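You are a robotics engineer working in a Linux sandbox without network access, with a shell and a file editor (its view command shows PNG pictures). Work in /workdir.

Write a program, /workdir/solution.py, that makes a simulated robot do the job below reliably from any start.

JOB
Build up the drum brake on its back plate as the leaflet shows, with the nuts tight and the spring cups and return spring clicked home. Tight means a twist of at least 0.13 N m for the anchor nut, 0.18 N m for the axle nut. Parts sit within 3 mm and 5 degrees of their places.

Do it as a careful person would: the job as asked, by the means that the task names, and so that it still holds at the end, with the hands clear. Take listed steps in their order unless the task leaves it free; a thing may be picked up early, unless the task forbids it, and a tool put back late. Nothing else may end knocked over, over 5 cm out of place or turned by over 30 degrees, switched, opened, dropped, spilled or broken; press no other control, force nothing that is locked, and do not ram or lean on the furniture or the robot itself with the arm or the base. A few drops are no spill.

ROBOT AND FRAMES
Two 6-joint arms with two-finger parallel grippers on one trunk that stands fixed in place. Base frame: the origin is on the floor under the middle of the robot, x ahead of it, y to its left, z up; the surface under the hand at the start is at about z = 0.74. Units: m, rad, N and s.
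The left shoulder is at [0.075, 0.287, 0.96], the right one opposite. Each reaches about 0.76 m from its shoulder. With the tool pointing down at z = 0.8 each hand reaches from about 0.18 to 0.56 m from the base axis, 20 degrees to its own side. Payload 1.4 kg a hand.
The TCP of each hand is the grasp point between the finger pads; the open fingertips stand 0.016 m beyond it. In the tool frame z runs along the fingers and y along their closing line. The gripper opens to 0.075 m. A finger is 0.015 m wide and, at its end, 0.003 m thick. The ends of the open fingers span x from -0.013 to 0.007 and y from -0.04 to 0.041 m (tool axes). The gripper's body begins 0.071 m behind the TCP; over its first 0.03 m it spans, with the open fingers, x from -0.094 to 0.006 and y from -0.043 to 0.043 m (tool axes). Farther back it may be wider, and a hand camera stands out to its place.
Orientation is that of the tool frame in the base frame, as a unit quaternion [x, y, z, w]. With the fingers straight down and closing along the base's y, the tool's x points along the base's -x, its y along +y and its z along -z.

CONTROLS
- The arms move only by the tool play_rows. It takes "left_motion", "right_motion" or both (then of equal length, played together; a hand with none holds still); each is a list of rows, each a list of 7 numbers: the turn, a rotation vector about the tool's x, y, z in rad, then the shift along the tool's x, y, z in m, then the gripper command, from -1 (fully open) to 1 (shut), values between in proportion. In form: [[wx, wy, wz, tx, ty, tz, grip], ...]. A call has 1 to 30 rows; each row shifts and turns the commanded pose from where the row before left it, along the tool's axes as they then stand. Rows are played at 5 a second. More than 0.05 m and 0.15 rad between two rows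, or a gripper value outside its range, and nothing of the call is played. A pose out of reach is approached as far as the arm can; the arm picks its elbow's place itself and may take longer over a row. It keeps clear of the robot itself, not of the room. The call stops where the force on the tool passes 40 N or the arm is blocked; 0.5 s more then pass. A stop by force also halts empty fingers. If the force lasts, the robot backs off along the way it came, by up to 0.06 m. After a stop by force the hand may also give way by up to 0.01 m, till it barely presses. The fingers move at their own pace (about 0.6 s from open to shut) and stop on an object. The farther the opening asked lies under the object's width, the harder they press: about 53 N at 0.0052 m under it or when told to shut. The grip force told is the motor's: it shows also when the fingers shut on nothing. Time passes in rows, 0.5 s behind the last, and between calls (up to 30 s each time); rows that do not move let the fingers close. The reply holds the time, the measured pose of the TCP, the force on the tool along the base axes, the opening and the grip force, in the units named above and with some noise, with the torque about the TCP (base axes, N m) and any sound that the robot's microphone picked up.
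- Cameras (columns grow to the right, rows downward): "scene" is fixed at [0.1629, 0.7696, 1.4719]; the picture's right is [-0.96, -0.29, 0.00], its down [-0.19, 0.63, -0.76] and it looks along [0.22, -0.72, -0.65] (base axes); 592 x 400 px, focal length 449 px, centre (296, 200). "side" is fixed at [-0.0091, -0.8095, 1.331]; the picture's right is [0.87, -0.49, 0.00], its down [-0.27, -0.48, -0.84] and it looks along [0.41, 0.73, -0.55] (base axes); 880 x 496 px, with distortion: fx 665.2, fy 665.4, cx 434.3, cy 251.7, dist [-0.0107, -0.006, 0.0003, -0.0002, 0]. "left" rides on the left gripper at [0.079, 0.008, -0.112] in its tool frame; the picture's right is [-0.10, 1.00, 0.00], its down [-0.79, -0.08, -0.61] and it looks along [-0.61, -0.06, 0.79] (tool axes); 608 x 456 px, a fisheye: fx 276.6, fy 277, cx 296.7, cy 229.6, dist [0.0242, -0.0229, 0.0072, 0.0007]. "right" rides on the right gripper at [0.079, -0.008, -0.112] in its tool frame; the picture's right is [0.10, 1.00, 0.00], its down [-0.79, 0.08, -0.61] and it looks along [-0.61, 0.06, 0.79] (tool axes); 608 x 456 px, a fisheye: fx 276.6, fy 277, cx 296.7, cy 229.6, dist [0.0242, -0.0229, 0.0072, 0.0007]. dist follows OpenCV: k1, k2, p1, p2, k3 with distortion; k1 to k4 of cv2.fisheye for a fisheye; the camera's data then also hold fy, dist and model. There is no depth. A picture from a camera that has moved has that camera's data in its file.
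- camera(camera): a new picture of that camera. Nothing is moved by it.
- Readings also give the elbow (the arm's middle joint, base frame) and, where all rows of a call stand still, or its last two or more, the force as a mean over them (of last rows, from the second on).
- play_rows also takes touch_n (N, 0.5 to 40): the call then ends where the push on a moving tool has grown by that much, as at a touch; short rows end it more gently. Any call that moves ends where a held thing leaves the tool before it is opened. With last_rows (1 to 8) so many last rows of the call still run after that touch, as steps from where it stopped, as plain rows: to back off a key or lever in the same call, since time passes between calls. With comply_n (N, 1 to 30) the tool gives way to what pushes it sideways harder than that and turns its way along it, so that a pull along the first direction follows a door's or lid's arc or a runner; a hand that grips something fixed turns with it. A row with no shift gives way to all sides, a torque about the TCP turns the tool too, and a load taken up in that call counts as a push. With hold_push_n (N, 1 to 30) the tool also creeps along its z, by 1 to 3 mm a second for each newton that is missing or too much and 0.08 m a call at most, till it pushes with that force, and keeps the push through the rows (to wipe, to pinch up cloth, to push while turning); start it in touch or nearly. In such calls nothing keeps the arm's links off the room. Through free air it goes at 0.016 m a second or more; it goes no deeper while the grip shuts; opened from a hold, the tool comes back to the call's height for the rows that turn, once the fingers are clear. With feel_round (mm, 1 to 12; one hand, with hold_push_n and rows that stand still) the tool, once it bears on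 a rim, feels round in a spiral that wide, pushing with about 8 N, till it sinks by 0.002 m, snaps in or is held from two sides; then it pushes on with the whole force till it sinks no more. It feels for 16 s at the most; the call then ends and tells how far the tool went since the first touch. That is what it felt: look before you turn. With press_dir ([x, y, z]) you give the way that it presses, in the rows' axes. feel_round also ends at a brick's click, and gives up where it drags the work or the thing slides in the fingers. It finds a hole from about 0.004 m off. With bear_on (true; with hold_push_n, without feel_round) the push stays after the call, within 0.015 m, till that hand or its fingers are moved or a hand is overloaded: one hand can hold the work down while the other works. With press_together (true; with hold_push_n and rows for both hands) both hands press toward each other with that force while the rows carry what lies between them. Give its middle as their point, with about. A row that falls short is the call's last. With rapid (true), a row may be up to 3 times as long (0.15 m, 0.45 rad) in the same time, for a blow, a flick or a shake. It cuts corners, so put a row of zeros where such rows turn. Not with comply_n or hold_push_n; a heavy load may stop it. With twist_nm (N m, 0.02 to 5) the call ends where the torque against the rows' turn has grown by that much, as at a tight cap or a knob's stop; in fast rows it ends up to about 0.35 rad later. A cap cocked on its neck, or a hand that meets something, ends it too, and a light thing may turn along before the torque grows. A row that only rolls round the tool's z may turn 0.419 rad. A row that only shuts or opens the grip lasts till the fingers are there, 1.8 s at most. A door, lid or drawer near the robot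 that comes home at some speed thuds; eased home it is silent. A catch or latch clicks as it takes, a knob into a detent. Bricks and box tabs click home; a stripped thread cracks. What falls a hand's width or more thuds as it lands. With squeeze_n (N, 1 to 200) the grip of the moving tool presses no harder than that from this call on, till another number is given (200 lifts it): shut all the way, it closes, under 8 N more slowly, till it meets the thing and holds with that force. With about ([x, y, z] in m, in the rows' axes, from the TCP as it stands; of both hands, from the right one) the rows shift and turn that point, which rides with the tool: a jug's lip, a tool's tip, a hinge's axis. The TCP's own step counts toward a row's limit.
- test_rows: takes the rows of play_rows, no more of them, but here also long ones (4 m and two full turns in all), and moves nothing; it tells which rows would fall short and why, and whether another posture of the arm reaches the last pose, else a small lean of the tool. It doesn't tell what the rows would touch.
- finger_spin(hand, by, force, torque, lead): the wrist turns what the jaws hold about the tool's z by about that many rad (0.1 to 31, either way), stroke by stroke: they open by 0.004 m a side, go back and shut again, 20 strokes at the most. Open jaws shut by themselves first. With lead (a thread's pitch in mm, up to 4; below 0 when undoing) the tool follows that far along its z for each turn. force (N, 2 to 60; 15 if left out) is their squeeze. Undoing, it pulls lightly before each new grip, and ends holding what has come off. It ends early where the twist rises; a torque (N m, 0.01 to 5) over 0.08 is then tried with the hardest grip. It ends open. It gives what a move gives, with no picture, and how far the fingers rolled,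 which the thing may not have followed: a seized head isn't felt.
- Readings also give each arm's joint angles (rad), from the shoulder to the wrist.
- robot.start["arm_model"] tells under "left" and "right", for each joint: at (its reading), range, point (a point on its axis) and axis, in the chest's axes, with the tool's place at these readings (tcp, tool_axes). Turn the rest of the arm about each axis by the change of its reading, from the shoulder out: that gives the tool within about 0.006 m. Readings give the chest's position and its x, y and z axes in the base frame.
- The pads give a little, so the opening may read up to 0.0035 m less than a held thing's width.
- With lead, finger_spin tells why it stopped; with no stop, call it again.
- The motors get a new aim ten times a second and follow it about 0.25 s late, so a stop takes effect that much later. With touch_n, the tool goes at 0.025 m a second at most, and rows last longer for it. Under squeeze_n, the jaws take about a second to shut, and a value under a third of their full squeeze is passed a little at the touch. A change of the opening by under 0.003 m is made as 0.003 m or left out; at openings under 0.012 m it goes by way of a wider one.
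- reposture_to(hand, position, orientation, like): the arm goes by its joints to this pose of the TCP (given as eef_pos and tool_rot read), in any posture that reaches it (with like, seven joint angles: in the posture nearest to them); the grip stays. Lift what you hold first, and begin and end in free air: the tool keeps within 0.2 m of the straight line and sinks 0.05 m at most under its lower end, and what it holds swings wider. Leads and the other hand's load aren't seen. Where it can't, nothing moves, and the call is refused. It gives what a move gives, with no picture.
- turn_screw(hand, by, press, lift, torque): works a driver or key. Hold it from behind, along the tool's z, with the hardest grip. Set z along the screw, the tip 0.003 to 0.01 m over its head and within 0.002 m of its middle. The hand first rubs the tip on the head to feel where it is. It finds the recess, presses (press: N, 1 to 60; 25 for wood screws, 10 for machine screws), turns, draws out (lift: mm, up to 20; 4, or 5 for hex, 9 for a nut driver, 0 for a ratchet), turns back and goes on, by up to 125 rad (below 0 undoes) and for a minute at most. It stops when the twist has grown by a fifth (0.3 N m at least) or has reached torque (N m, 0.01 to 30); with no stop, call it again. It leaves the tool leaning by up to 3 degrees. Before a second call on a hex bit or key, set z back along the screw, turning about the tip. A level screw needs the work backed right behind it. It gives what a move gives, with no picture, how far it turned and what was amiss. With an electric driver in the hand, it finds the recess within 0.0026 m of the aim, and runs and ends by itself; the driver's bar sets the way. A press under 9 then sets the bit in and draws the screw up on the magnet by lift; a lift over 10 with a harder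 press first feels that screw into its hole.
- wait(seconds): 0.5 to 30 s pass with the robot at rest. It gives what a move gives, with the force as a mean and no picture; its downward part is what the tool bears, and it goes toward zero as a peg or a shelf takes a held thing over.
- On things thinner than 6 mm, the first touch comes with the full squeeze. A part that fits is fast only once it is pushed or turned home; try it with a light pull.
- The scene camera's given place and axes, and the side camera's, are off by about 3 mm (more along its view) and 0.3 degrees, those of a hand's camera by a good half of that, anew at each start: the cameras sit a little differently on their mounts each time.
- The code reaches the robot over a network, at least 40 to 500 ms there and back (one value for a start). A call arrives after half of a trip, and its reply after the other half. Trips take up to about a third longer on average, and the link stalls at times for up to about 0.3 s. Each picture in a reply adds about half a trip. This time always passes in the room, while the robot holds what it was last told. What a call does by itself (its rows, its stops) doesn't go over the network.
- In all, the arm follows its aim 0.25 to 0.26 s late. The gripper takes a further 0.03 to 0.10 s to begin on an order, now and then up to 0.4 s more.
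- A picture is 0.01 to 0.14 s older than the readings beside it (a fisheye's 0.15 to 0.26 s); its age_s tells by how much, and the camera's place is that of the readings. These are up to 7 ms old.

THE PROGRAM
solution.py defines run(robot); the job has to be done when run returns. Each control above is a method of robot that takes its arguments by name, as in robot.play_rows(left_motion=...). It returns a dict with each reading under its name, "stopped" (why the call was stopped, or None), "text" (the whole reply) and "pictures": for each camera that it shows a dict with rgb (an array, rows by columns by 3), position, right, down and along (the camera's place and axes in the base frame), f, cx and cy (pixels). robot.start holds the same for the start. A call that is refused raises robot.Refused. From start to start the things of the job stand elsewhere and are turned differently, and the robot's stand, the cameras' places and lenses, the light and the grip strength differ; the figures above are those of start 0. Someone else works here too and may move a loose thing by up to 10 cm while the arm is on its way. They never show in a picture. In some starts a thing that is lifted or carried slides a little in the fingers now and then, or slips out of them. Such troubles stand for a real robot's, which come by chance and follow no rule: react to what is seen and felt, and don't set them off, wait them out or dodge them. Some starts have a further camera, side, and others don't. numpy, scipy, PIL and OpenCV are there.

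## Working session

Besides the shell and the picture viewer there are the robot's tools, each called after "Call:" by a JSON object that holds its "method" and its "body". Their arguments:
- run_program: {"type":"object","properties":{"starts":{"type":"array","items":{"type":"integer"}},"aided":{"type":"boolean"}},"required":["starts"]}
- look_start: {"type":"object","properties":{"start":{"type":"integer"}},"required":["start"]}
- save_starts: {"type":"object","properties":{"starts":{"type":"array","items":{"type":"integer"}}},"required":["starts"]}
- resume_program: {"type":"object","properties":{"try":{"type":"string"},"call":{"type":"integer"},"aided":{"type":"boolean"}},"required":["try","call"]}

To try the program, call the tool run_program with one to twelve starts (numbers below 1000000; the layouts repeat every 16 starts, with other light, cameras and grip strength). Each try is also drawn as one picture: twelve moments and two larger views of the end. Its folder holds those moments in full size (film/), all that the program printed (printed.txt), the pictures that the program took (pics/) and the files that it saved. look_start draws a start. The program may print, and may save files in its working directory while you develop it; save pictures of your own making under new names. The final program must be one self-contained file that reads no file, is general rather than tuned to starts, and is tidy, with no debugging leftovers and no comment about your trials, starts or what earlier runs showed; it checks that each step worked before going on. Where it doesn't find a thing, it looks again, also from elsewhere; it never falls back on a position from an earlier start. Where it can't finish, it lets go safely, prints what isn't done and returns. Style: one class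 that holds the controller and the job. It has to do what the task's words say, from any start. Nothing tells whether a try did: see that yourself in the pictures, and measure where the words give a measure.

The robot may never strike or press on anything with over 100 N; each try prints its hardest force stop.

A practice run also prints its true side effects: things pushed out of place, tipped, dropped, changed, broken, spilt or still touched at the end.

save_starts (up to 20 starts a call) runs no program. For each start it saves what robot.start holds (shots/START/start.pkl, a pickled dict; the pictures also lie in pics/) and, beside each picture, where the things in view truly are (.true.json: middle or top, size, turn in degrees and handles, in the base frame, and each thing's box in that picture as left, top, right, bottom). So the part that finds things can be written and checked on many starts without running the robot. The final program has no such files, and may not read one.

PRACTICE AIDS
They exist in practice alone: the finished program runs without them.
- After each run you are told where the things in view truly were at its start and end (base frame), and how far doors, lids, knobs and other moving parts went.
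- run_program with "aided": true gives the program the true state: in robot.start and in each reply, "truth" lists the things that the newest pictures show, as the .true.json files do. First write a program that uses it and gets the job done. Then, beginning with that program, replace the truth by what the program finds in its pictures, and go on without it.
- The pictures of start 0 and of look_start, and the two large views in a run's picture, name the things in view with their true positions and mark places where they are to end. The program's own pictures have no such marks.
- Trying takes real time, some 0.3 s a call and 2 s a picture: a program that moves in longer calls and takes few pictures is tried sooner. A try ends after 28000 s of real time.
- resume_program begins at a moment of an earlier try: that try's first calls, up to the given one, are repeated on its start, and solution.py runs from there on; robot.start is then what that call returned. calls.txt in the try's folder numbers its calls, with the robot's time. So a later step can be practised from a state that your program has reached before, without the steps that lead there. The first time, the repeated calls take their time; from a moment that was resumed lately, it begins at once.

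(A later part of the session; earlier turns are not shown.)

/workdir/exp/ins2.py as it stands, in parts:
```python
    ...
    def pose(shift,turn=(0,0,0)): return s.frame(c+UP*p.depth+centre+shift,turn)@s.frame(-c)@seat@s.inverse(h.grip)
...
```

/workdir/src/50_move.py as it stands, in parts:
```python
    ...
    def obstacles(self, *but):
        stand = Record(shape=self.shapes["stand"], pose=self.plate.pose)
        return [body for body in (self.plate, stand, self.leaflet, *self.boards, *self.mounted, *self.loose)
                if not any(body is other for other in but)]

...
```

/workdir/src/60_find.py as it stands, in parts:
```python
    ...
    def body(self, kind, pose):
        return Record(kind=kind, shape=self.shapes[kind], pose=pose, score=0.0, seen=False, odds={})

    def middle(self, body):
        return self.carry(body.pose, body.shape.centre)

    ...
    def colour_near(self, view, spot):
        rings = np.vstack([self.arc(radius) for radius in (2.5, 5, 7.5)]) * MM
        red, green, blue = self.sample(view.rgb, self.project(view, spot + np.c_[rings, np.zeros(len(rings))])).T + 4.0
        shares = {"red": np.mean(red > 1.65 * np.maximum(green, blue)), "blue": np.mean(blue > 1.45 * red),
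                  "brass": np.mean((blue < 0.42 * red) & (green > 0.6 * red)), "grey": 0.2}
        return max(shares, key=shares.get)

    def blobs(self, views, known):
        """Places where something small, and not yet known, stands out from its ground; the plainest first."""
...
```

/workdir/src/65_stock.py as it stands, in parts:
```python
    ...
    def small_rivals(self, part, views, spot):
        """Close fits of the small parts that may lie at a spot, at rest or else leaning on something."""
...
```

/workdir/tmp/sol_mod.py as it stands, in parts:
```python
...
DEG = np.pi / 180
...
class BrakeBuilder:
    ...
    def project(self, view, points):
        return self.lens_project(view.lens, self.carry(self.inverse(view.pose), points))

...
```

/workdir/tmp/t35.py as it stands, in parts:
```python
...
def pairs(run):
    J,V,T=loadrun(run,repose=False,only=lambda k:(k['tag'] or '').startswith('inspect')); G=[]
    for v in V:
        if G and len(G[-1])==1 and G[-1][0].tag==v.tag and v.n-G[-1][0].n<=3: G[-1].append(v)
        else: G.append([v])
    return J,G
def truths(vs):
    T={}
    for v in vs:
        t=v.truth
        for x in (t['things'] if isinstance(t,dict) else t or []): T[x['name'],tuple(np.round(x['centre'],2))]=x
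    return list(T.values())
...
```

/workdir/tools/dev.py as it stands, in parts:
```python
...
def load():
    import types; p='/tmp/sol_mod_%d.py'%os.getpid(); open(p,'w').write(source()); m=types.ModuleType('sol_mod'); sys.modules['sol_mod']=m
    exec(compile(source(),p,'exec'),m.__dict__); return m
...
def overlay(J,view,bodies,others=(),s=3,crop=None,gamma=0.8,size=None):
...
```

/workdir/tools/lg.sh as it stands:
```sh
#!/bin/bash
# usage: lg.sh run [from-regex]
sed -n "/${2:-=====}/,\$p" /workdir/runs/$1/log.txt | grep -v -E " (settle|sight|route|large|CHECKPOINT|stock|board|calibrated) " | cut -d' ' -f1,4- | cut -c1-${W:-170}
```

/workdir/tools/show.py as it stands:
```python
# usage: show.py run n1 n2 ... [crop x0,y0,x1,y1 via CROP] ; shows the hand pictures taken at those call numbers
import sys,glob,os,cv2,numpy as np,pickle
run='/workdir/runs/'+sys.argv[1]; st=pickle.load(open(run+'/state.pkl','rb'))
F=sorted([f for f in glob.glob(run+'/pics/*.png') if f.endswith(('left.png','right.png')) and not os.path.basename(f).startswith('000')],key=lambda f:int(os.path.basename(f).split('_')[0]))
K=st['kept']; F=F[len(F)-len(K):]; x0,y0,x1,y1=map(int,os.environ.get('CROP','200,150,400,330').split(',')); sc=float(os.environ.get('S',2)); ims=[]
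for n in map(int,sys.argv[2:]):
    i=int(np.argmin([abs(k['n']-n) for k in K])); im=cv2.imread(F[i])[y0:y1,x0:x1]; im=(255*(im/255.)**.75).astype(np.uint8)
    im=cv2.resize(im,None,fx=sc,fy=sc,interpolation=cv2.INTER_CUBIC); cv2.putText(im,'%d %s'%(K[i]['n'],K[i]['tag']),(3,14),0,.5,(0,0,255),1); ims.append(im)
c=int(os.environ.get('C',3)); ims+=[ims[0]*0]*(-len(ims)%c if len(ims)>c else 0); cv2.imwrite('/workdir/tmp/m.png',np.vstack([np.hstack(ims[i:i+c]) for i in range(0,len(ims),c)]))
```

View /workdir/tmp/m1.png

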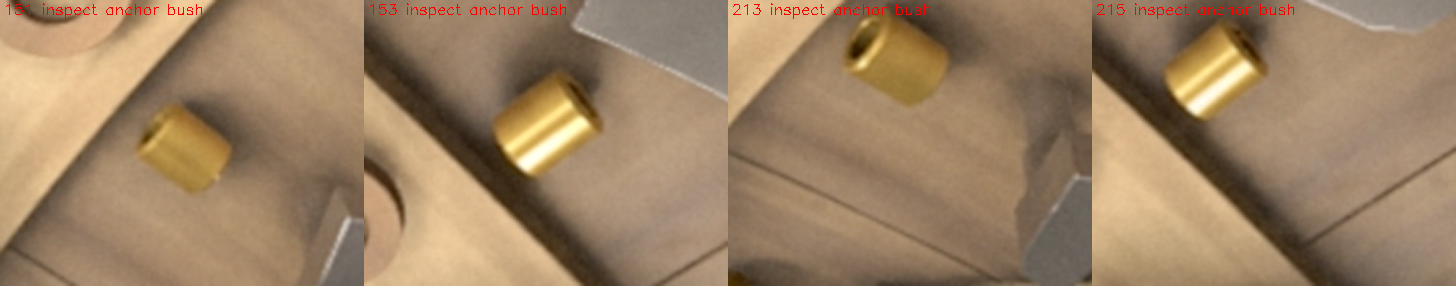

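```bash
cd /workdir; export OMP_NUM_THREADS=1 OPENBLAS_NUM_THREADS=1; cat > tmp/t70.py <<'E'
import sys; sys.path.insert(0,'/workdir/tools'); sys.path.insert(0,'/workdir/tmp')
from t35 import *
run=sys.argv[1]; J,G=pairs('runs/'+run); ims=[]
for vs in G:
    v=vs[0]
    if str(v.n) not in sys.argv[2:]: continue
    J.mounted=[J.body(*b) for b in v.mounted]; J.loose=[J.body(*b[:2]) for b in v.loose]
    aim=lambda b:sum(np.linalg.norm(J.project(w,J.middle(b))-[300,200]) for w in vs)
    part=min([b for b in J.loose if b.kind==v.tag[8:]],key=aim); point=J.middle(part); J.loose=[b for b in J.loose if b is not part]
    near=[(np.linalg.norm(spot - point) * 10 - odd, spot) for odd, spot in J.blobs(vs, J.obstacles()) if np.linalg.norm((spot - point)[:2]) < 0.035]
    spot=min(near, key=lambda entry: entry[0], default=(0, point))[1]; print(point,spot,[J.colour_near(w,spot) for w in vs])
    rv=sorted(J.small_rivals(part,vs,spot),key=lambda r:-r.score)
    for r in rv[:6]: print(r.kind,round(np.arccos(r.pose[2,2])/DEG),round(r.score,2),J.middle(r).round(4))
    print([(t['name'],t['centre'],t.get('tilt')) for t in truths(vs) if np.linalg.norm(t['centre']-point)<0.03])
    for b in rv[:3]:
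        for w in vs: ims.append(cv2.resize(overlay(J,w,[b],s=4,size=60,gamma=.7),(240,240)))
cv2.imwrite('tmp/m.png',np.vstack([np.hstack(ims[i:i+6]) for i in range(0,len(ims),6)]))
E
python tmp/t70.py 018_start62 151 213
```

```text
[0.49  0.346 0.752] [0.492 0.346 0.749] ['brass', 'brass']
cam bush 75 0.18 [0.494 0.344 0.755]
anchor bush 90 0.17 [0.492 0.344 0.751]
anchor bush 60 0.14 [0.488 0.344 0.755]
anchor bush 0 0.08 [0.488 0.345 0.752]
anchor bush 90 0.08 [0.489 0.347 0.751]
anchor bush 60 0.08 [0.486 0.344 0.754]
[('anchor bush', [0.489, 0.346, 0.749], 90)]
[0.496 0.346 0.762] [0.492 0.346 0.749] ['brass', 'brass']
anchor bush 59 0.2 [0.488 0.345 0.755]
cam bush 75 0.18 [0.495 0.345 0.755]
anchor bush 90 0.17 [0.491 0.346 0.751]
anchor bush 62 0.16 [0.489 0.345 0.755]
anchor bush 90 0.15 [0.507 0.346 0.751]
anchor bush 0 0.08 [0.488 0.346 0.752]
[('anchor bush', [0.489, 0.346, 0.749], 90)]
```

View /workdir/tmp/m.png

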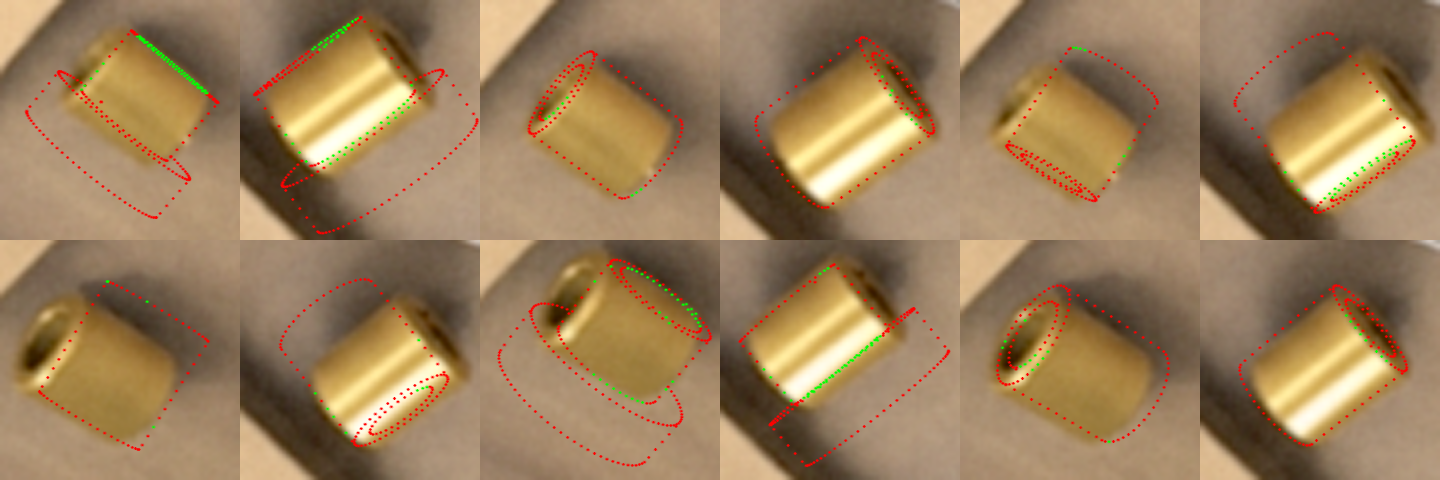

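```bash
cd /workdir; echo 52; W=170 tools/lg.sh 018_start52 "===== 18" | grep -v -E " (held|located) "| head -70; echo 57;  W=200 tools/lg.sh 018_start57 | grep -B6 -A3 "stopped" | head -40
```

```text
52
135 ===== 18 axle nut
139 inspected axle nut [0.5078 -0.3337 0.7583] 1.48e-06 0.555 axle nut/0:0.56 anchor bush/0:0.37 anchor bush/0:0.37
139 plan axle nut ('right', 0.52, 0) True
141 resight axle nut 0.447 [-0.4043 0.3444 0.2971]
144 shut right 24 22.9 55.1
156 inspected axle nut [0.4665 -0.3352 0.7582] 0 0.544 axle nut/0:0.54 anchor bush/0:0.36 anchor bush/0:0.35
156 plan axle nut ('right', 0.52, 0) True
158 resight axle nut 0.504 [-0.081 0.0343 0.8067]
161 shut right 24 22.9 54.7
174 inspected axle nut [0.4669 -0.3352 0.7582] 0 0.546 axle nut/0:0.55 anchor bush/0:0.37 anchor bush/0:0.36
174 plan axle nut ('right', 0.52, 0) True
176 resight axle nut 0.462 [-0.4756 0.1563 0.2873]
180 shut right 24 22.9 54.6
192 inspected axle nut [0.4661 -0.3354 0.7582] 0 0.539 axle nut/0:0.53 anchor bush/0:0.36 anchor bush/0:0.36
192 plan axle nut ('right', 0.52, 0) True
194 resight axle nut 0.458 [-0.5664 -0.4613 0.5289]
197 shut right 24 22.9 54.6
209 inspected axle nut [0.4676 -0.3349 0.7585] 8.54e-07 0.554 axle nut/0:0.55 anchor bush/0:0.37 anchor bush/0:0.37
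209 plan axle nut ('right', 0.52, 0) True
211 resight axle nut 0.46 [-0.8157 0.3116 0.3811]
215 shut right 24 22.9 55.4
228 inspected axle nut [0.4664 -0.3347 0.7585] 0 0.555 axle nut/0:0.55 anchor bush/0:0.37 anchor bush/0:0.37
228 plan axle nut ('right', 0.52, 0) True
231 resight axle nut 0.467 [-0.7466 0.1913 0.4684]
235 shut right 24 22.9 54.9
250 inspected axle nut [0.4658 -0.335 0.7583] 1.48e-06 0.533 axle nut/0:0.53 anchor bush/0:0.37 anchor bush/0:0.37
250 plan axle nut ('right', 0.52, 0) True
252 resight axle nut 0.442 [-0.4178 -0.0247 0.3806]
257 shut right 24 22.9 55.4
270 inspected axle nut [0.4642 -0.3344 0.7586] 1.21e-06 0.525 axle nut/0:0.52 anchor bush/0:0.36 anchor bush/0:0.36
270 plan axle nut ('right', 0.52, 0) True
272 resight axle nut 0.489 [0.2844 -0.0046 0.1878]
275 shut right 24 22.9 55.3
287 inspected axle nut [0.4664 -0.3345 0.7584] 0 0.548 axle nut/0:0.55 anchor bush/0:0.37 anchor bush/0:0.37
287 plan axle nut ('right', 0.52, 0) True
289 resight axle nut 0.509 [-0.3891 -0.0563 -0.0696]
293 shut right 24 22.9 54.9
305 inspected axle nut [0.4655 -0.3351 0.7588] 8.54e-07 0.548 axle nut/0:0.55 anchor bush/0:0.37 anchor bush/0:0.37
305 plan axle nut ('right', 0.52, 0) True
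307 resight axle nut 0.47 [-0.5515 0.4461 0.155]
310 shut right 24 23.3 55.7
318 RESULT 18 axle nut False
318 end 887 128
57
111 held washer [0.22 0.17 0.07 0.07 0.04 0.04] [-0.07 0.26 0.07 0.15 0.26 -0.07]
111 offset [-0.34 -0.16 8.93]
114 located 0.508 [-0.5965 0.1832 -0.0844]
114 held washer [0.21 0.16 0.14 0.09 0.04 -0.01] [0.08 0.11 -0.07 0.08 0.07 -0.04]
114 offset [0.71 -0.09 4.28]
117 touched [-2.72 -2.15 -2.29] [0.8665 0.4991 -0]
118 stopped stopped in row 28 (right hand): the force on the tool passed its limit at 40 N (the readings are from after the stop); the commanded pose is now the measured one
118 swept [0.00 0.33 -13.55]
119 lowered [-0.41 0.95 4.20] 8
124 wiggled [0.89 0.13 4.27] 2.95 [1.46 0.29 0.06] [-1.48 0.34 -0.41] [-0.1856 0.4164 0.3543] [0.21 -1.04 -0.01]
--
276   TRUE black axle washer [0.06 -0.65 -10.62] 0 None
281 stroke 2.5 120 0.396 23.6 [0.24 -0.67 7.69] [0.03 0.15 0.03] [-3.60 0.50 -0.50]
288 stroke 2.5 120 0.573 23.6 [0.18 -0.47 10.01] [0.1 0.02 0.16] [-4.20 0.20 0.30]
291 located 0.405 [-0.3165 0.6727 0.1854]
291 nut [0.30 0.26 0.19 0.09 0.05 0.02] [0.071 0.0098 -0.0522] -0.0249 -0.0507
291   TRUE black axle washer [0.06 -0.65 -9.59] 0 None
295 stopped stopped in row 5 (left hand): the torque grew by the amount asked; the commanded pose is now the measured one
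295 stroke 2.5 121 112 23.6 [0.74 0.20 13.80] [0.02 0.03 0.07] [-2.50 1.70 0.20]
296 proof 0.0841 23.2 [0.03 0 0.16]
299 located 0.459 [-1.60 -0.75 -0.20]
```

```bash
cd /workdir; python - <<'E'
import pickle,numpy as np
for run,ns in (('018_start57',(114,)),('018_start59',(552,561)),('018_start61',())):
    st=pickle.load(open('runs/%s/state.pkl'%run,'rb'))
    for n in ns:
        k=min(st['kept'],key=lambda k:abs(k['n']-n)); print(run,k['n'],k['hand'],np.round(k['joints'],2))
E
W=200 tools/lg.sh 018_start61 "===== 2 " | grep -v -E " (located) "| head -90
```

```text
018_start57 114 right [0.65 0.96 0.73 1.01 1.63 0.13]
018_start59 552 left [0.34 1.31 0.33 1.41 1.55 1.88]
018_start59 561 left [0.33 1.3  0.38 1.42 1.55 1.84]
144 ===== 2 cam bush
149 inspected cam bush [0.4156 0.0845 0.7511] 180 0.319 cam bush/180:0.32 cam bush/0:0.19 cam bush/0:0.19
149 plan cam bush ('left', 0.62, 55) True
152 resight cam bush 0.284 [0.58 -0.08 -1.60]
156 shut left 18.4 17.8 56.5
160 held cam bush [0.14 0.11 0.08 0.06 -0.02 0.10] [1.19 -0.08 1.18 0.04 0.39 -0.06]
221 inspected axle nut [0.6462 -0.1723 0.7528] 90 0.227 axle nut/90:0.22 cam bush/75:0.10 axle nut/47:0.09
271 RESULT 2 cam bush False
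271 ===== 5 camshaft
276 inspected camshaft [0.4838 0.2817 0.7767] 0 0.37 camshaft/0:0.37 camshaft/0:0.37 camshaft/1:0.34
276 plan camshaft ('left', 0.01, 10) True
280 resight camshaft 0.469 [0.64 -0.90 -1.04]
283 shut left 18.6 18.4 56.4
287 held camshaft [0.31 0.26 0.20 0.19 0.04 -0.02] [0.13 0.08 -0.49 -0.58 0.06 -0.09]
296 inspected camshaft [0.4146 0.0358 0.7661] 0 0.383 camshaft/0:0.38 camshaft/0:0.38 camshaft/0:0.34
296 plan camshaft ('right', 0.29, 45) False
302 resight camshaft 0.294 [0.48 -1.25 0.45]
305 shut right 18.6 18.4 56
307 held camshaft [0.26 0.21 0.10 0.13 0.01 0.02] [0.56 0.02 -0.84 0.08 0.23 -0.14]
312 held camshaft [0.08 0.03 0.01 0.01 -0.02 -0.02] [0.05 -0.22 -0.05 -0.08 0.00 -0.14]
312 offset [0.02 -0.08 10.46]
315 held camshaft [0.00 -0.05 -0.07 -0.07 -0.11 -0.10] [0.00 0.00 0.00 0.00 0.00 0.00]
315 offset [-0.76 -0.74 3.02]
318 touched [-6.34 1.28 -7.41] [-0.0051 -1 0]
319 swept [-1.83 -4.45 -8.36]
320 lowered [-2.55 -3.12 -0.25] 12
325 wiggled [-1.12 -1.47 -2.51] 7.38 [4.87 0.11 3.91] [-2.46 -0.71 -2.07] [-1.89 3.27 -1.14] [-0.52 -2.68 -0.70]
326 lowered [-3.56 -1.79 -5.66] 8
326 PUT True True
330 check camshaft [0.0005 -0.0447 -0.0145 0.0183 0.0581 0.0856 0.0447] [0.62 -0.01 20.00] [0.0002 0.0078 -0.7148]
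334 check camshaft [0.0216 -0.0767 -0.0583 -0.063 -0.0806 -0.0424 -0.0521] [-1.05 1.37 -1.21] [-0.01 -0.02 1.71]
334   TRUE brake camshaft [-2.01 0.50 -19.89] 0 None
334 NOT SEATED
443 inspected anchor nut [0.4104 0.4492 0.7457] 0 0.494 anchor nut/0:0.49 cup/180:0.30 cup/180:0.30
448 RESULT 5 camshaft False
448 ===== 8 link
453 inspected link [0.4727 0.1939 0.7644] 3.32 0.424 link/0:0.40
453 plan link ('left', 0.16, 25) False
456 resight link 0.46 [1.51 0.20 -0.36]
460 shut left 24 22.9 56.3
462 held link [0.48 0.43 0.22 0.07 0.11 0.09] [-0.29 -0.07 1.40 0.52 -0.91 0.10]
465 held link [0.36 0.31 0.16 0.17 0.05 0.03] [-0.67 0.06 2.20 0.35 -1.14 0.24]
465 offset [-0.03 0.68 9.45]
467 held link [0.34 0.29 0.15 0.16 0.03 0.02] [-0.70 0.10 2.17 0.27 -1.10 0.20]
467 offset [-0.93 -0.43 5.30]
469 touched [-5.76 0.49 0.25] [1.00 0.00 0.00]
470 swept [0.58 1.98 -15.37]
471 lowered [-0.00 1.03 1.00] 5
476 wiggled [0.6427 0.8199 0.7804] 2.88 [0.1485 -0.5427 0.3972] [-0.294 0.2279 -0.2072] [0.89 -1.03 -0.19] [-0.75 1.34 0.00]
477 lowered [-0.1596 0.4741 0.7996] 0
477 PUT True True
481 check link [0.2521 0.0291 0.025 -0.0068 0.0012] [-0.5595 0.6528 0.185] [-0.0901 -0.0753 0.3513]
481   TRUE anchor bush [-1.01 -23.76 -12.89] 0 None
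481   TRUE anchor bush [-1.01 24.24 -12.89] 0 None
481   TRUE anchor link [-1.01 1.24 -0.89] 0 None
481 RESULT 8 link True
481 ===== 9 anchor nut
481 plan anchor nut ('left', 0.82, 15) False
486 resight anchor nut 0.429 [-1.10 -1.21 -0.47]
489 shut left 16.8 15.8 56
491 held anchor nut [0.27 0.22 0.08 0.10 0.06 -0.00] [0.26 -0.16 0.06 -0.03 -0.10 -0.01]
495 held anchor nut [0.56 0.51 0.32 0.43 0.17 0.22] [-0.53 0.08 0.84 -0.01 0.45 0.01]
495 offset [0.51 0.71 13.27]
499 held anchor nut [0.56 0.51 0.31 0.44 0.17 0.20] [-0.33 0.08 0.56 0.01 0.69 -0.01]
499 offset [-0.50 0.58 4.41]
501 touched [-3.62 2.37 2.40] [0.8651 -0.5016 -0]
502 swept [5.15 -7.53 1.20]
503 lowered [6.78 -11.16 3.18] 7
508 wiggled [10.41 -15.86 9.25] 28.5 [9.48 -3.61 1.76] [-3.48 1.87 0.61] [3.39 13.62 -2.24] [-9.39 -11.87 -0.13]
510 held anchor nut [0.30 0.25 0.16 0.44 0.01 0.35] [-1.15 0.02 1.49 -0.10 2.31 0.01]
511 stopped stopped in row 4 (left hand): the force on the tool passed its limit at 40 N (the readings are from after the stop); the commanded pose is now the measured one
512 touched [2.41 -8.54 -9.68] [-0.5016 -0.8651 0]
513 swept [3.75 -6.29 -11.65]
514 lowered [3.35 -7.65 0.58] 7
519 wiggled [6.35 -9.43 0.39] 10.6 [5.59 -3.81 -0.08] [-3.15 2.24 -0.01] [0.82 4.14 -0.14] [-3.26 -2.56 0.24]
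521 held anchor nut [0.49 0.44 0.20 0.39 0.13 0.16] [-1.04 0.02 1.21 -0.08 2.27 0.01]
526 touched [-3.37 -2.22 1.57] [0.5016 0.8651 -0]
527 swept [-0.60 -1.33 1.42]
528 lowered [-4.20 -0.15 13.38] 7
530 held anchor nut [0.50 0.45 0.22 0.38 0.12 0.17] [-1.17 0.03 1.32 -0.08 1.93 0.03]
532 touched [-5.51 2.35 0.91] [0.8651 -0.5016 -0]
533 swept [-3.16 1.58 -2.27]
534 lowered [-0.10 -1.01 9.82] 7
539 wiggled [-0.35 -1.27 9.70] 1.45 [0.4184 0.0233 0.0312] [-0.9718 -0.3963 -0.0535] [0.1489 -0.3004 -0.0265] [0.4045 0.6733 0.0489]
539 PUT True True
543 check anchor nut [-0.006 0.1939 0.6007 0.1889] [-0.01 -0.81 8.55] [0.0295 0.0177 0.3556]
543   TRUE anchor bush [-1.05 0.24 -20.29] 0 None
543   TRUE anchor link [-1.05 -22.76 -8.29] 0 None
543   TRUE anchor nut [-1.05 0.24 7.71] 0 None
543 swing right 20 -24.3 120 0.811
```

```bash
cd /workdir; grep -E "^(15[0-9]|16[0-9]|17[0-2]) " runs/018_start61/log.txt | cut -d' ' -f1,4- | cut -c1-180; grep -E " stock " runs/018_start61/log.txt | grep -E "bush|axle" | cut -d' ' -f1,4- | cut -c1-170; python - <<'E'
import pickle,numpy as np
st=pickle.load(open('runs/018_start61/state.pkl','rb'))
print([(k['n'],k['tag'][:12]) for k in st['kept'] if 145<k['n']<275 and k['tag']!='resurvey'])
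last=None
for k in st['kept']:
    t=k['truth']; t=t['things'] if isinstance(t,dict) else t or []
    for x in t:
        if 'cam bush' in x['name'] and (x['centre'],x.get('tilt'))!=last: last=(x['centre'],x.get('tilt')); print(k['n'],k['tag'],last)
st=pickle.load(open('runs/018_start63/state.pkl','rb')); last={}
for k in st['kept']:
    t=k['truth']; t=t['things'] if isinstance(t,dict) else t or []
    for x in t:
        if any(s in x['name'] for s in ('left trailer','roller','blue')) and x['centre'][1]>0:
            if last.get(x['name'])!=x['centre']: last[x['name']]=x['centre']; print(k['n'],k['tag'],x['name'],x['centre'],x.get('tilt'))
E
```

```text
151 settle left [-0.19 0.23 -0.01 -0.21 -0.42 -0.09] [0.2342 0.347 -0.9834]
152 resight cam bush 0.284 [0.58 -0.08 -1.60]
153 settle left [0.15 0.10 -0.37 -0.05 0.23 0.13] [1.80 -1.91 1.10]
154 settle left [-0.00 -0.04 -0.00 -0.29 -0.04 -0.01] [0.89 -0.65 1.23]
156 shut left 18.4 17.8 56.5
157 route left 1.53 0.84
159 settle left [0.06 0.07 0.09 -0.11 -0.47 0.02] [-1.51 -0.58 -2.08]
160 held cam bush [0.14 0.11 0.08 0.06 -0.02 0.10] [1.19 -0.08 1.18 0.04 0.39 -0.06]
161 settle left [0.05 -0.37 -0.04 0.20 0.20 0.16] [0.58 -0.84 3.35]
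162 settle left [0.06 -0.10 -0.52 0.21 0.27 0.26] [1.74 -2.05 2.95]
163 settle left [0.08 -0.18 -0.21 -0.16 0.12 0.16] [1.24 -2.29 1.91]
164 settle left [0.03 -0.36 0.18 0.52 -0.11 -0.17] [-1.19 0.63 2.33]
168 route left 3 0.84
170 route left 5 0.84
172 route left 2.16 0
50 stock anchor bush [0.37 -0.1759 0.7503] 0.875 {'cam bush': -0.12, 'anchor bush': 0.35}
50 stock anchor bush [0.4748 0.3727 0.7613] 0.415 {'anchor bush': 0.26, 'axle nut': 0.11, 'cam bush': 0.1}
50 stock anchor bush [0.6492 -0.1736 0.7549] 0.351 {'cam bush': 0.21, 'anchor bush': 0.26, 'axle nut': 0.24}
50 stock cam bush [0.4155 0.0847 0.7519] 178 {'cam bush': 0.35, 'anchor bush': 0.27, 'axle nut': 0.22}
217 stock axle nut [0.6473 -0.173 0.753] 90.2 {'cam bush': 0.13, 'axle nut': 0.15}
267 stock axle nut [0.6481 -0.1739 0.7519] 91.4 {'cam bush': 0.14, 'axle nut': 0.27}
384 stock axle nut [0.6475 -0.1731 0.7531] 90.3 {'cam bush': 0.14, 'axle nut': 0.15}
438 stock axle nut [0.6488 -0.1741 0.7511] 91 {'cam bush': 0.13, 'axle nut': 0.29}
[(147, 'inspect cam '), (149, 'inspect cam '), (152, 'take cam bus'), (160, 'set down cam'), (170, 'inspect cam '), (172, 'inspect cam '), (219, 'inspect axle'), (221, 'inspect axle'), (269, 'inspect axle'), (271, 'inspect axle'), (274, 'inspect cams')]
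4 survey ([0.414, 0.085, 0.75], 180)
160 set down cam bush ([0.417, 0.097, 0.766], 85)
170 inspect cam bush ([0.42, 0.095, 0.754], 84)
4 survey left trailer brakeshoe [0.514, 0.363, 0.769] 0
4 survey cam roller [0.616, 0.28, 0.759] 0
4 survey blue steady spring [0.48, 0.225, 0.759] 0
262 mount link left trailer brakeshoe [0.507, 0.361, 0.779] 5
262 mount link cam roller [0.607, 0.277, 0.766] 5
262 mount link blue steady spring [0.471, 0.223, 0.778] 5
266 mount link left trailer brakeshoe [0.517, 0.355, 0.769] 0
266 mount link cam roller [0.627, 0.275, 0.751] 90
266 mount link blue steady spring [0.481, 0.224, 0.759] 0
```

```bash
cd /workdir; W=200 tools/lg.sh 018_start63 "===== 8 " | head -24;  grep -E "^(25[0-9]|26[0-9]) .* settle" runs/018_start63/log.txt | cut -c1-150; CROP=170,130,430,300 S=1.85 C=3 python tools/show.py 018_start63 252 257 262 266; cp tmp/m.png tmp/m1.png;  CROP=170,110,430,280 S=1.85 C=3 python tools/show.py 018_start61 160 170 172; python -c "
import cv2,numpy as np
a,b=cv2.imread('/workdir/tmp/m1.png'),cv2.imread('/workdir/tmp/m.png'); cv2.imwrite('/workdir/tmp/m.png',np.vstack([a,b]))"
```

```text
250 ===== 8 link
254 inspected link [0.371 0.243 0.7629] 1.48e-06 0.444 link/2:0.42
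254 plan link ('left', 0.11, 10) False
256 resight link 0.471 [-0.6849 0.302 0.6954]
260 shut left 24 23.3 56.6
262 held link [0.40 0.35 0.24 0.10 0.09 0.06] [0.86 -0.07 -0.99 0.12 -0.15 0.32]
266 located 0.332 [-0.708 0.1155 -0.103]
266 held link [0.27 0.22 0.10 0.08 0.02 -0.02] [0.28 -0.35 0.06 -0.04 -0.33 -0.05]
266 offset [1.77 -1.75 13.24]
268 located 0.353 [0.07 1.13 -0.12]
268 held link [0.28 0.23 0.09 0.09 0.04 0.05] [0.98 -0.10 -1.03 0.08 0.13 0.07]
268 offset [-0.71 -0.10 5.44]
270 touched [-3.57 -0.83 0.66] [1.00 0.00 0.00]
271 swept [-1.47 0.94 -15.12]
272 lowered [-2.27 -0.34 3.31] 5
277 wiggled [-1.68 0.39 2.55] 3.46 [0.32 -1.77 0.87] [-0.35 1.62 1.16] [1.65 -0.18 -0.93] [-1.62 0.33 -1.10]
278 lowered [-1.88 0.22 1.27] 0
278 PUT True True
282 located 0.267 [0.67 1.55 0.03]
282 check link [0.3885 0.3163 0.0913 0.0245 -0.0074] [-0.9843 0.6052 0.7734] [0.4911 -0.0117 0.065]
282   TRUE anchor bush [0.30 -23.85 -13.00] 0 None
282   TRUE anchor bush [0.30 24.15 -13.00] 0 None
282   TRUE anchor link [-0.7021 0.1464 -0.9975] 0 None
282 RESULT 8 link True
255 698 1561 settle left [0.14 0.24 0.03 -0.53 0.12 -0.07] [1.40 -0.82 -1.34]
257 704 1567 settle left [0.08 -0.13 -0.18 -0.02 0.17 0.02] [1.87 -0.39 1.29]
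258 708 1571 settle left [-0.19 -0.02 0.03 0.07 -0.03 -0.19] [-0.10 1.17 0.02]
263 719 1592 settle left [-0.10 -0.57 -0.99 1.04 1.02 -0.36] [4.62 1.53 8.49]
264 723 1596 settle left [-0.08 -0.31 -0.68 0.32 0.58 -0.05] [3.97 -0.29 5.21]
265 727 1600 settle left [0.03 0.05 -0.56 0.43 0.12 -0.18] [1.10 -0.76 2.08]
267 731 1605 settle left [0.01 0.28 -0.18 0.08 0.03 0.14] [-0.03 -0.05 -1.20]
269 736 1611 settle left [-0.04 -0.20 0.55 -0.17 -0.20 -0.08] [-1.69 1.43 -1.13]
```

View /workdir/tmp/m.png

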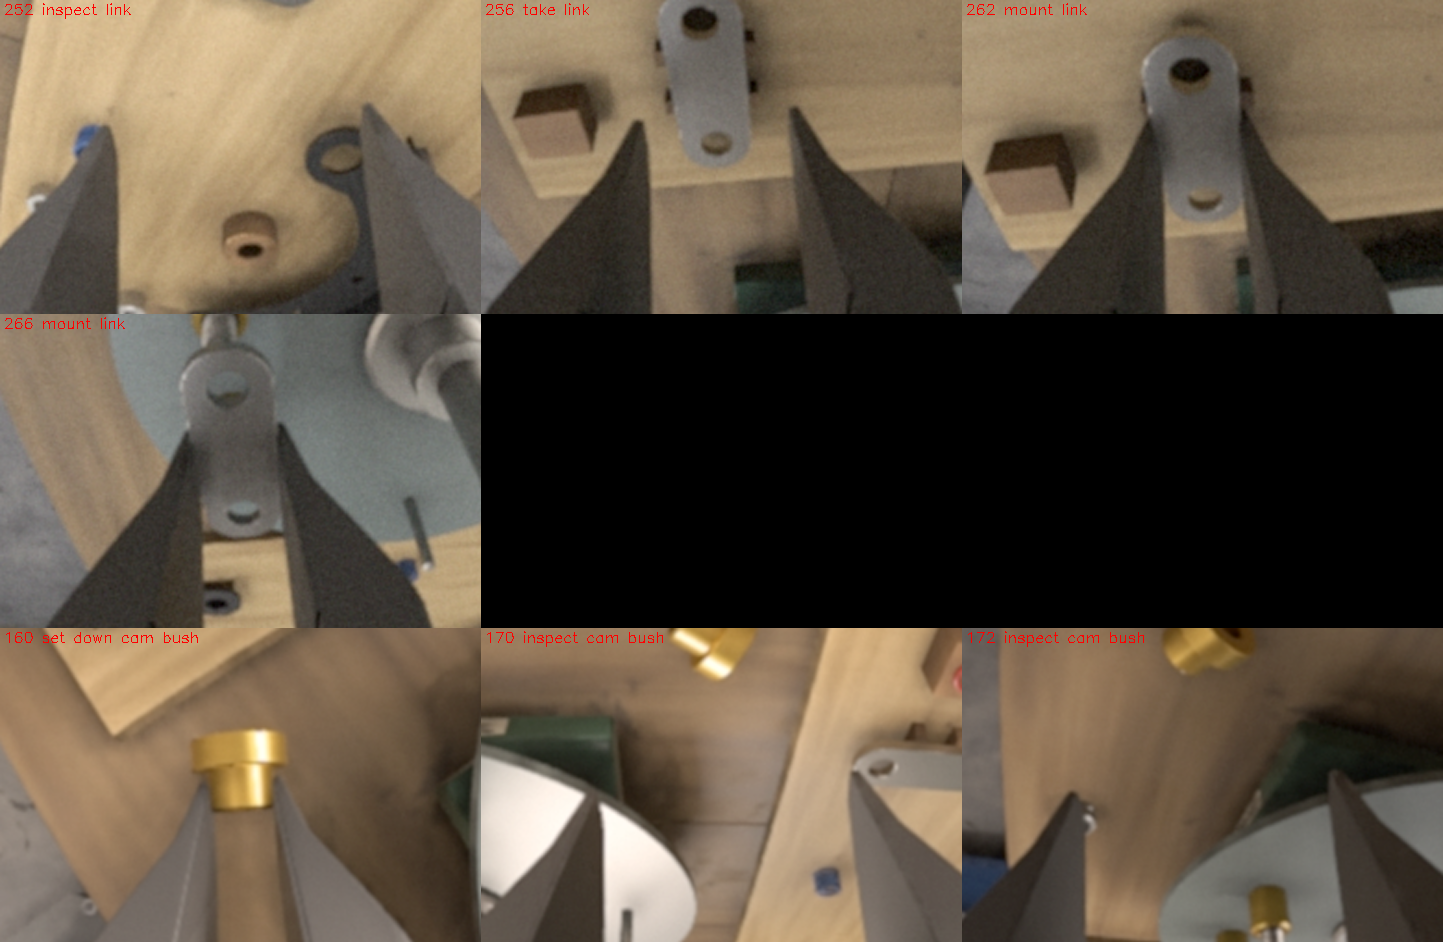

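```bash
cd /workdir; cat exp/seq2.py; cat tools/build.py; cat tools/dry.py | head -70
```

```text
def patch_fetch(s):
    pass
def experiment(s):
    s.tag='survey'; V=s.get_bearings(); s.find_boards(V,s.edge_maps(V)); s.take_stock(V); V=None; s.checkpoint()
    L=LAYOUT(s); s.note('layout',L,list(s.reply))
    todo={'A':(16,17,18),'B':(0,1,3,4,11,13,15),'C':(0,1,2,5,8,9)}[PLAN[L]]
    for i,p in enumerate(s.places()):
        if s.reply['time_s']>1400 or time.time()-s.t0>2700: break
        if i not in todo: continue
        s.note('=====',i,p.kind); ok=s.mount(p); s.note('RESULT',i,p.kind,ok); s.checkpoint()
        if not ok: print('failed',i,p.kind)
        if not ok and i in (0,1,3,4,16,17): break
PLAN={0:'B',3:'B',10:'B',11:'B',14:'B',6:'A',4:'A',9:'A',1:'C',5:'C',13:'C',15:'C'}
import sys,re; sys.path.insert(0,'/workdir/tools')
from dev import source
s=source()
if len(sys.argv)>1: s+=open('/workdir/tools/harness.py').read()+open(sys.argv[1]).read()
else: s=''.join(l for l in s.splitlines(True) if not l.rstrip().endswith('#dev'))
compile(s,'solution.py','exec'); open('/workdir/solution.py','w').write(s); print(len(s.splitlines()),'lines')
# dry run of the whole job with a kinematic stand-in and no real vision
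import sys; sys.path.insert(0,'/workdir/tools')
from fake import *
import plans,time
g={}; exec(open('/workdir/solution.py').read(),g); os.makedirs('/workdir/tmp/fake',exist_ok=True); J=plans.withtrue(sys.argv[1]); os.chdir('/workdir/tmp/fake')
D=g['Dev']
D.sight_plate=lambda *a,**k:None; D.resight=lambda *a:True
def shut(s,h,w,squeeze=0): s.set_opening(h,w); return True
D.shut=shut; D.inspect=lambda s,p:[p]; D.wiggle0=D.wiggle; D.wiggle=lambda s,h,p,f:(s.wiggle0(h,p,f)[0]*[0,0,1],0); D.sits=lambda *a:True
ch=D.click_home; D.click_home=lambda s,h,p:(ch(s,h,p),True)[1]; to=D.turn_on; D.turn_on=lambda s,sw,n,p:(to(s,sw,n,p),s.stands_firm(sw.hand,p.kind),n.pose[2,3]<p.pose[2,3])[2]
sh=D.sight_held
def sight_held(s,h,v): k=h.grip,h.grasp; sh(s,h,v); h.grip,h.grasp=k
D.sight_held=sight_held; sp=D.sight_placed; D.sight_placed=lambda s,v,p:(sp(s,v,p),s.body(p.kind,s.frame(np.array([0,0,.003*('nut' in p.kind)]))@p.pose))[1]
s=D(Fake(int(sys.argv[1])%16)); s.plate.pose=s.leaflet.pose=J.plate.pose; s.boards=[s.body(b.kind,b.pose) for b in J.boards]
for b in J.loose: s.list_loose(s.body(b.kind,b.pose))
s.move_both([s.stance(h,*g['PARKED']) for h in s.hands])
if os.environ.get('RS'): print(len(s.resurvey(1)),len(s.resurvey(-1)),s.reply['time_s'])
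for i,p in enumerate(s.places()):
    s.note('=====',i,p.kind); t=s.reply['time_s']; t0=time.process_time(); ok=s.mount(p); print(p.kind,ok,round(s.reply['time_s']-t),round(time.process_time()-t0),end='; ',flush=True)
```

```bash
cd /workdir; cat tools/harness.py; cat tools/fake.py | head -40; sed -n '/def refine/,/def edge_maps/p;/def snap/,/^$/p' src/60_find.py | head -60; cat tools/ed.py
```

```text
# ---------------------------------------------------------------- development harness
import pickle, time, os, sys, traceback
cv2.setNumThreads(1)
def fmt(a):
    if isinstance(a,(float,np.floating)): return '%.3g'%a if abs(a)<100 else '%.0f'%a
    if isinstance(a,np.ndarray): return '['+' '.join('%.4g'%round(x,4) if np.abs(a).max()<1 and a.size!=6 else '%.2f'%x for x in a.ravel())+']'
    return str(a)
class Proxy:
    def __init__(s,r,job,first=0): s.r=r; s.n=first; s.job=job; s.start=r.start; s.Refused=r.Refused; s.truth=r.start.get('truth'); s.txt=open('replies.txt','w')
    def __getattr__(s,k):
        def f(**kw):
            out=getattr(s.r,k)(**kw); s.n+=1; s.truth=out.get('truth') or s.truth
            if k!='camera':
                s.txt.write('#%d %s %s\n%s\n'%(s.n,k,{a:(len(b) if isinstance(b,list) and len(b)!=3 else b) for a,b in kw.items()},'\n'.join(l for l in out['text'].split('\n') if not l.startswith(('left_','right_','chest','truth'))))); s.txt.flush()
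            return out
        return f
class Dev(BrakeBuilder):
    def __init__(s,robot):
        s.logf=open('log.txt','w'); s.t0=time.time(); s.kept=[]; BrakeBuilder.__init__(s,Proxy(robot,s))
    def note(s,*a): s.logf.write('%d %.0f %.0f '%(s.robot.n,s.reply['time_s'],time.time()-s.t0)+' '.join(map(fmt,a))+'\n'); s.logf.flush()
    def keep(s,v):
        v.n=s.robot.n; h=v.hand
        s.kept.append(dict(n=v.n,hand=h.name,joints=v.joints,lag=v.lag,width=v.width,pose=v.pose.copy(),tag=getattr(s,'tag',None),held=h.held and h.held.kind,grip=h.grip,grasp=h.grasp,local=h.local,truth=s.robot.truth,mounted=[(b.kind,b.pose.copy()) for b in s.mounted],loose=[(b.kind,b.pose.copy(),b.seen) for b in s.loose]))
    def dump(s):
        pickle.dump(dict(kept=s.kept,boards=[(b.kind,b.pose) for b in s.boards],plate=s.plate.pose,hands={h.name:(h.model,h.mount) for h in s.hands},sightings=[{**vars(x),'hand':x.hand.name} for x in s.sightings]),open('state.pkl','wb'))
    def checkpoint(s,**extra):
        for p in s.loose+s.mounted+[h.held for h in s.hands if h.held]: p.__dict__.pop('views',None)
        class P(pickle.Pickler):
            def persistent_id(_,o): return next((k for k,v in s.shapes.items() if v is o),None) if isinstance(o,Record) else None
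        P(open('ck%d.pkl'%s.robot.n,'wb')).dump(({k:v for k,v in vars(s).items() if k not in('robot','shapes','logf','t0','kept','reply','odd')},extra)); s.note('CHECKPOINT',s.robot.n,getattr(s,'tag',''))
    def restore(s,run,n):
        class U(pickle.Unpickler):
            def persistent_load(_,k): return s.shapes[k]
        d,extra=U(open('/workdir/runs/%s/ck%d.pkl'%(run,n),'rb')).load(); vars(s).update(d); s.robot.n=n; s.take_reply(s.robot.start); return extra
    def tr(s,point,r=.03):
        T=[t for t in (s.things() or []) if np.linalg.norm(np.array(t['centre'])-point)<r] if s.robot.truth else []
        for t in T: s.note('  TRUE',t['name'],(np.array(t['centre'])-point)/MM,t.get('tilt'),t.get('turn'))
    def things(s):
        t=s.robot.truth; return t['things'] if isinstance(t,dict) else t
def run(robot):
    job=Dev(robot)
    try: experiment(job)
    except Exception: job.note(traceback.format_exc()); print(traceback.format_exc()[-150:])
    job.note('end',job.reply['time_s'],time.process_time()); job.dump()
def LAYOUT(s):
    import re
    m=re.search(r'start(\d+)',os.getcwd())
    if m: return int(m.group(1))%16
    d=[np.linalg.norm([np.subtract(pickle.load(open('/workdir/shots/%d/start.pkl'%i,'rb'))[k],s.robot.start[k]) for k in('left_eef_pos','right_eef_pos')]) for i in range(16)]
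    return int(np.argmin(d))
# kinematic stand-in robot that checks row limits; pictures come from a saved start
import sys; sys.path.insert(0,'/workdir/tools')
from dev import *; import base
class Fake:
    class Refused(Exception): pass
    def __init__(s,n):
        s.start=pickle.load(open('/workdir/shots/%d/start.pkl'%n,'rb')); s.t=0; s.n=n
        s.P={h:[np.array(s.start[h+'_eef_pos']),base.Rot.from_quat(s.start[h+'_tool_rot']).as_matrix(),.075] for h in('left','right')}
    def play_rows(s,**kw):
        for h in s.P:
            rows=kw.get(h+'_motion',[]); assert len(rows)<=30
            for r in rows:
                r=np.array(r); assert np.linalg.norm(r[:3])<.15 and np.linalg.norm(r[3:6])<.05,r
                p,R,_=s.P[h]; s.P[h]=[p+R@r[3:6],R@base.Rot.from_rotvec(r[:3]).as_matrix(),(1-r[6])/2*.075]; assert base.ik(h,*s.P[h][:2]) is not None,s.P[h]
        s.t+=max(len(kw.get(h+'_motion',[])) for h in s.P)*.2+.8
        out=dict(stopped=None,text='',time_s=s.t)
        for h,(p,R,w) in s.P.items(): out.update({h+'_eef_pos':p,h+'_tool_rot':base.Rot.from_matrix(R).as_quat(),h+'_grip_width':w,h+'_contact_force':[0,0,0],h+'_wrist_torque':[0,0,0],h+'_finger_force':0})
        return out
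    def camera(s,camera): return dict(pictures=s.start['pictures'],truth=json.load(open('/workdir/shots/%d/pics/000_%s.true.json'%(s.n,camera))))
if __name__=='__main__':
    g={}; exec(open('/workdir/solution.py').read(),g); os.makedirs('/workdir/tmp/fake',exist_ok=True); os.chdir('/workdir/tmp/fake')
    g['Dev'].sight_plate=lambda *a,**k:None; g['Dev'].calibrate_arms=lambda *a:None
    g['run'](Fake(int(sys.argv[1])))
    def refine(self, body, views, shift, rise, tilt, yaw, reaches, others=()):
        """Fits a body's pose to views, within the given spreads."""
        found = self.fit([body], views, self.frame(self.middle(body)), np.array([shift, shift, rise, tilt, tilt, yaw]), reaches, others)
        body.pose, body.score, body.amount = found.move @ body.pose, found.score, found.amount
        return body

    def edge_maps(self, views):
    def snap(self, body, view, span, ways=(X, Y, 0.4 * Z)):
        """Shifts a body within a span, along the ways by their length, to where it matches a view best; gives how well."""
        edges, middle = self.visible_edges(view, [body]), self.middle(body)
        if edges.weights.sum() < 8:
            return 0.0
        match, shift = self.best_shifts(view, edges, span * view.lens.fx / np.linalg.norm(middle - view.pose[:3, 3]))[0]
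        slopes = (self.project(view, middle + np.multiply(ways, MM)) - self.project(view, middle)).T / MM
        body.pose[:3, 3] += np.linalg.pinv(slopes, 0.2) @ shift @ np.array(ways)
        return match / (edges.weights.sum() + 10)

def sub(f,a,b):
    f='/workdir/'+f; s=open(f).read(); assert s.count(a)>=1,(f,a); open(f,'w').write(s.replace(a,b))
def method(f,name,text):
    # replace a whole method (with decorator) by text
    import re
    f='/workdir/'+f; s=open(f).read(); m=re.search(r'(    @staticmethod\n)?    def %s\(.*?\n(?=\n    (?:def |@|# ---)|\n*\Z)'%name,s,re.S); assert m,name
    t=text.strip('\n'); open(f,'w').write(s[:m.start()]+t+'\n'+s[m.end():] if t else s[:m.start()]+s[m.end()+1:])
```

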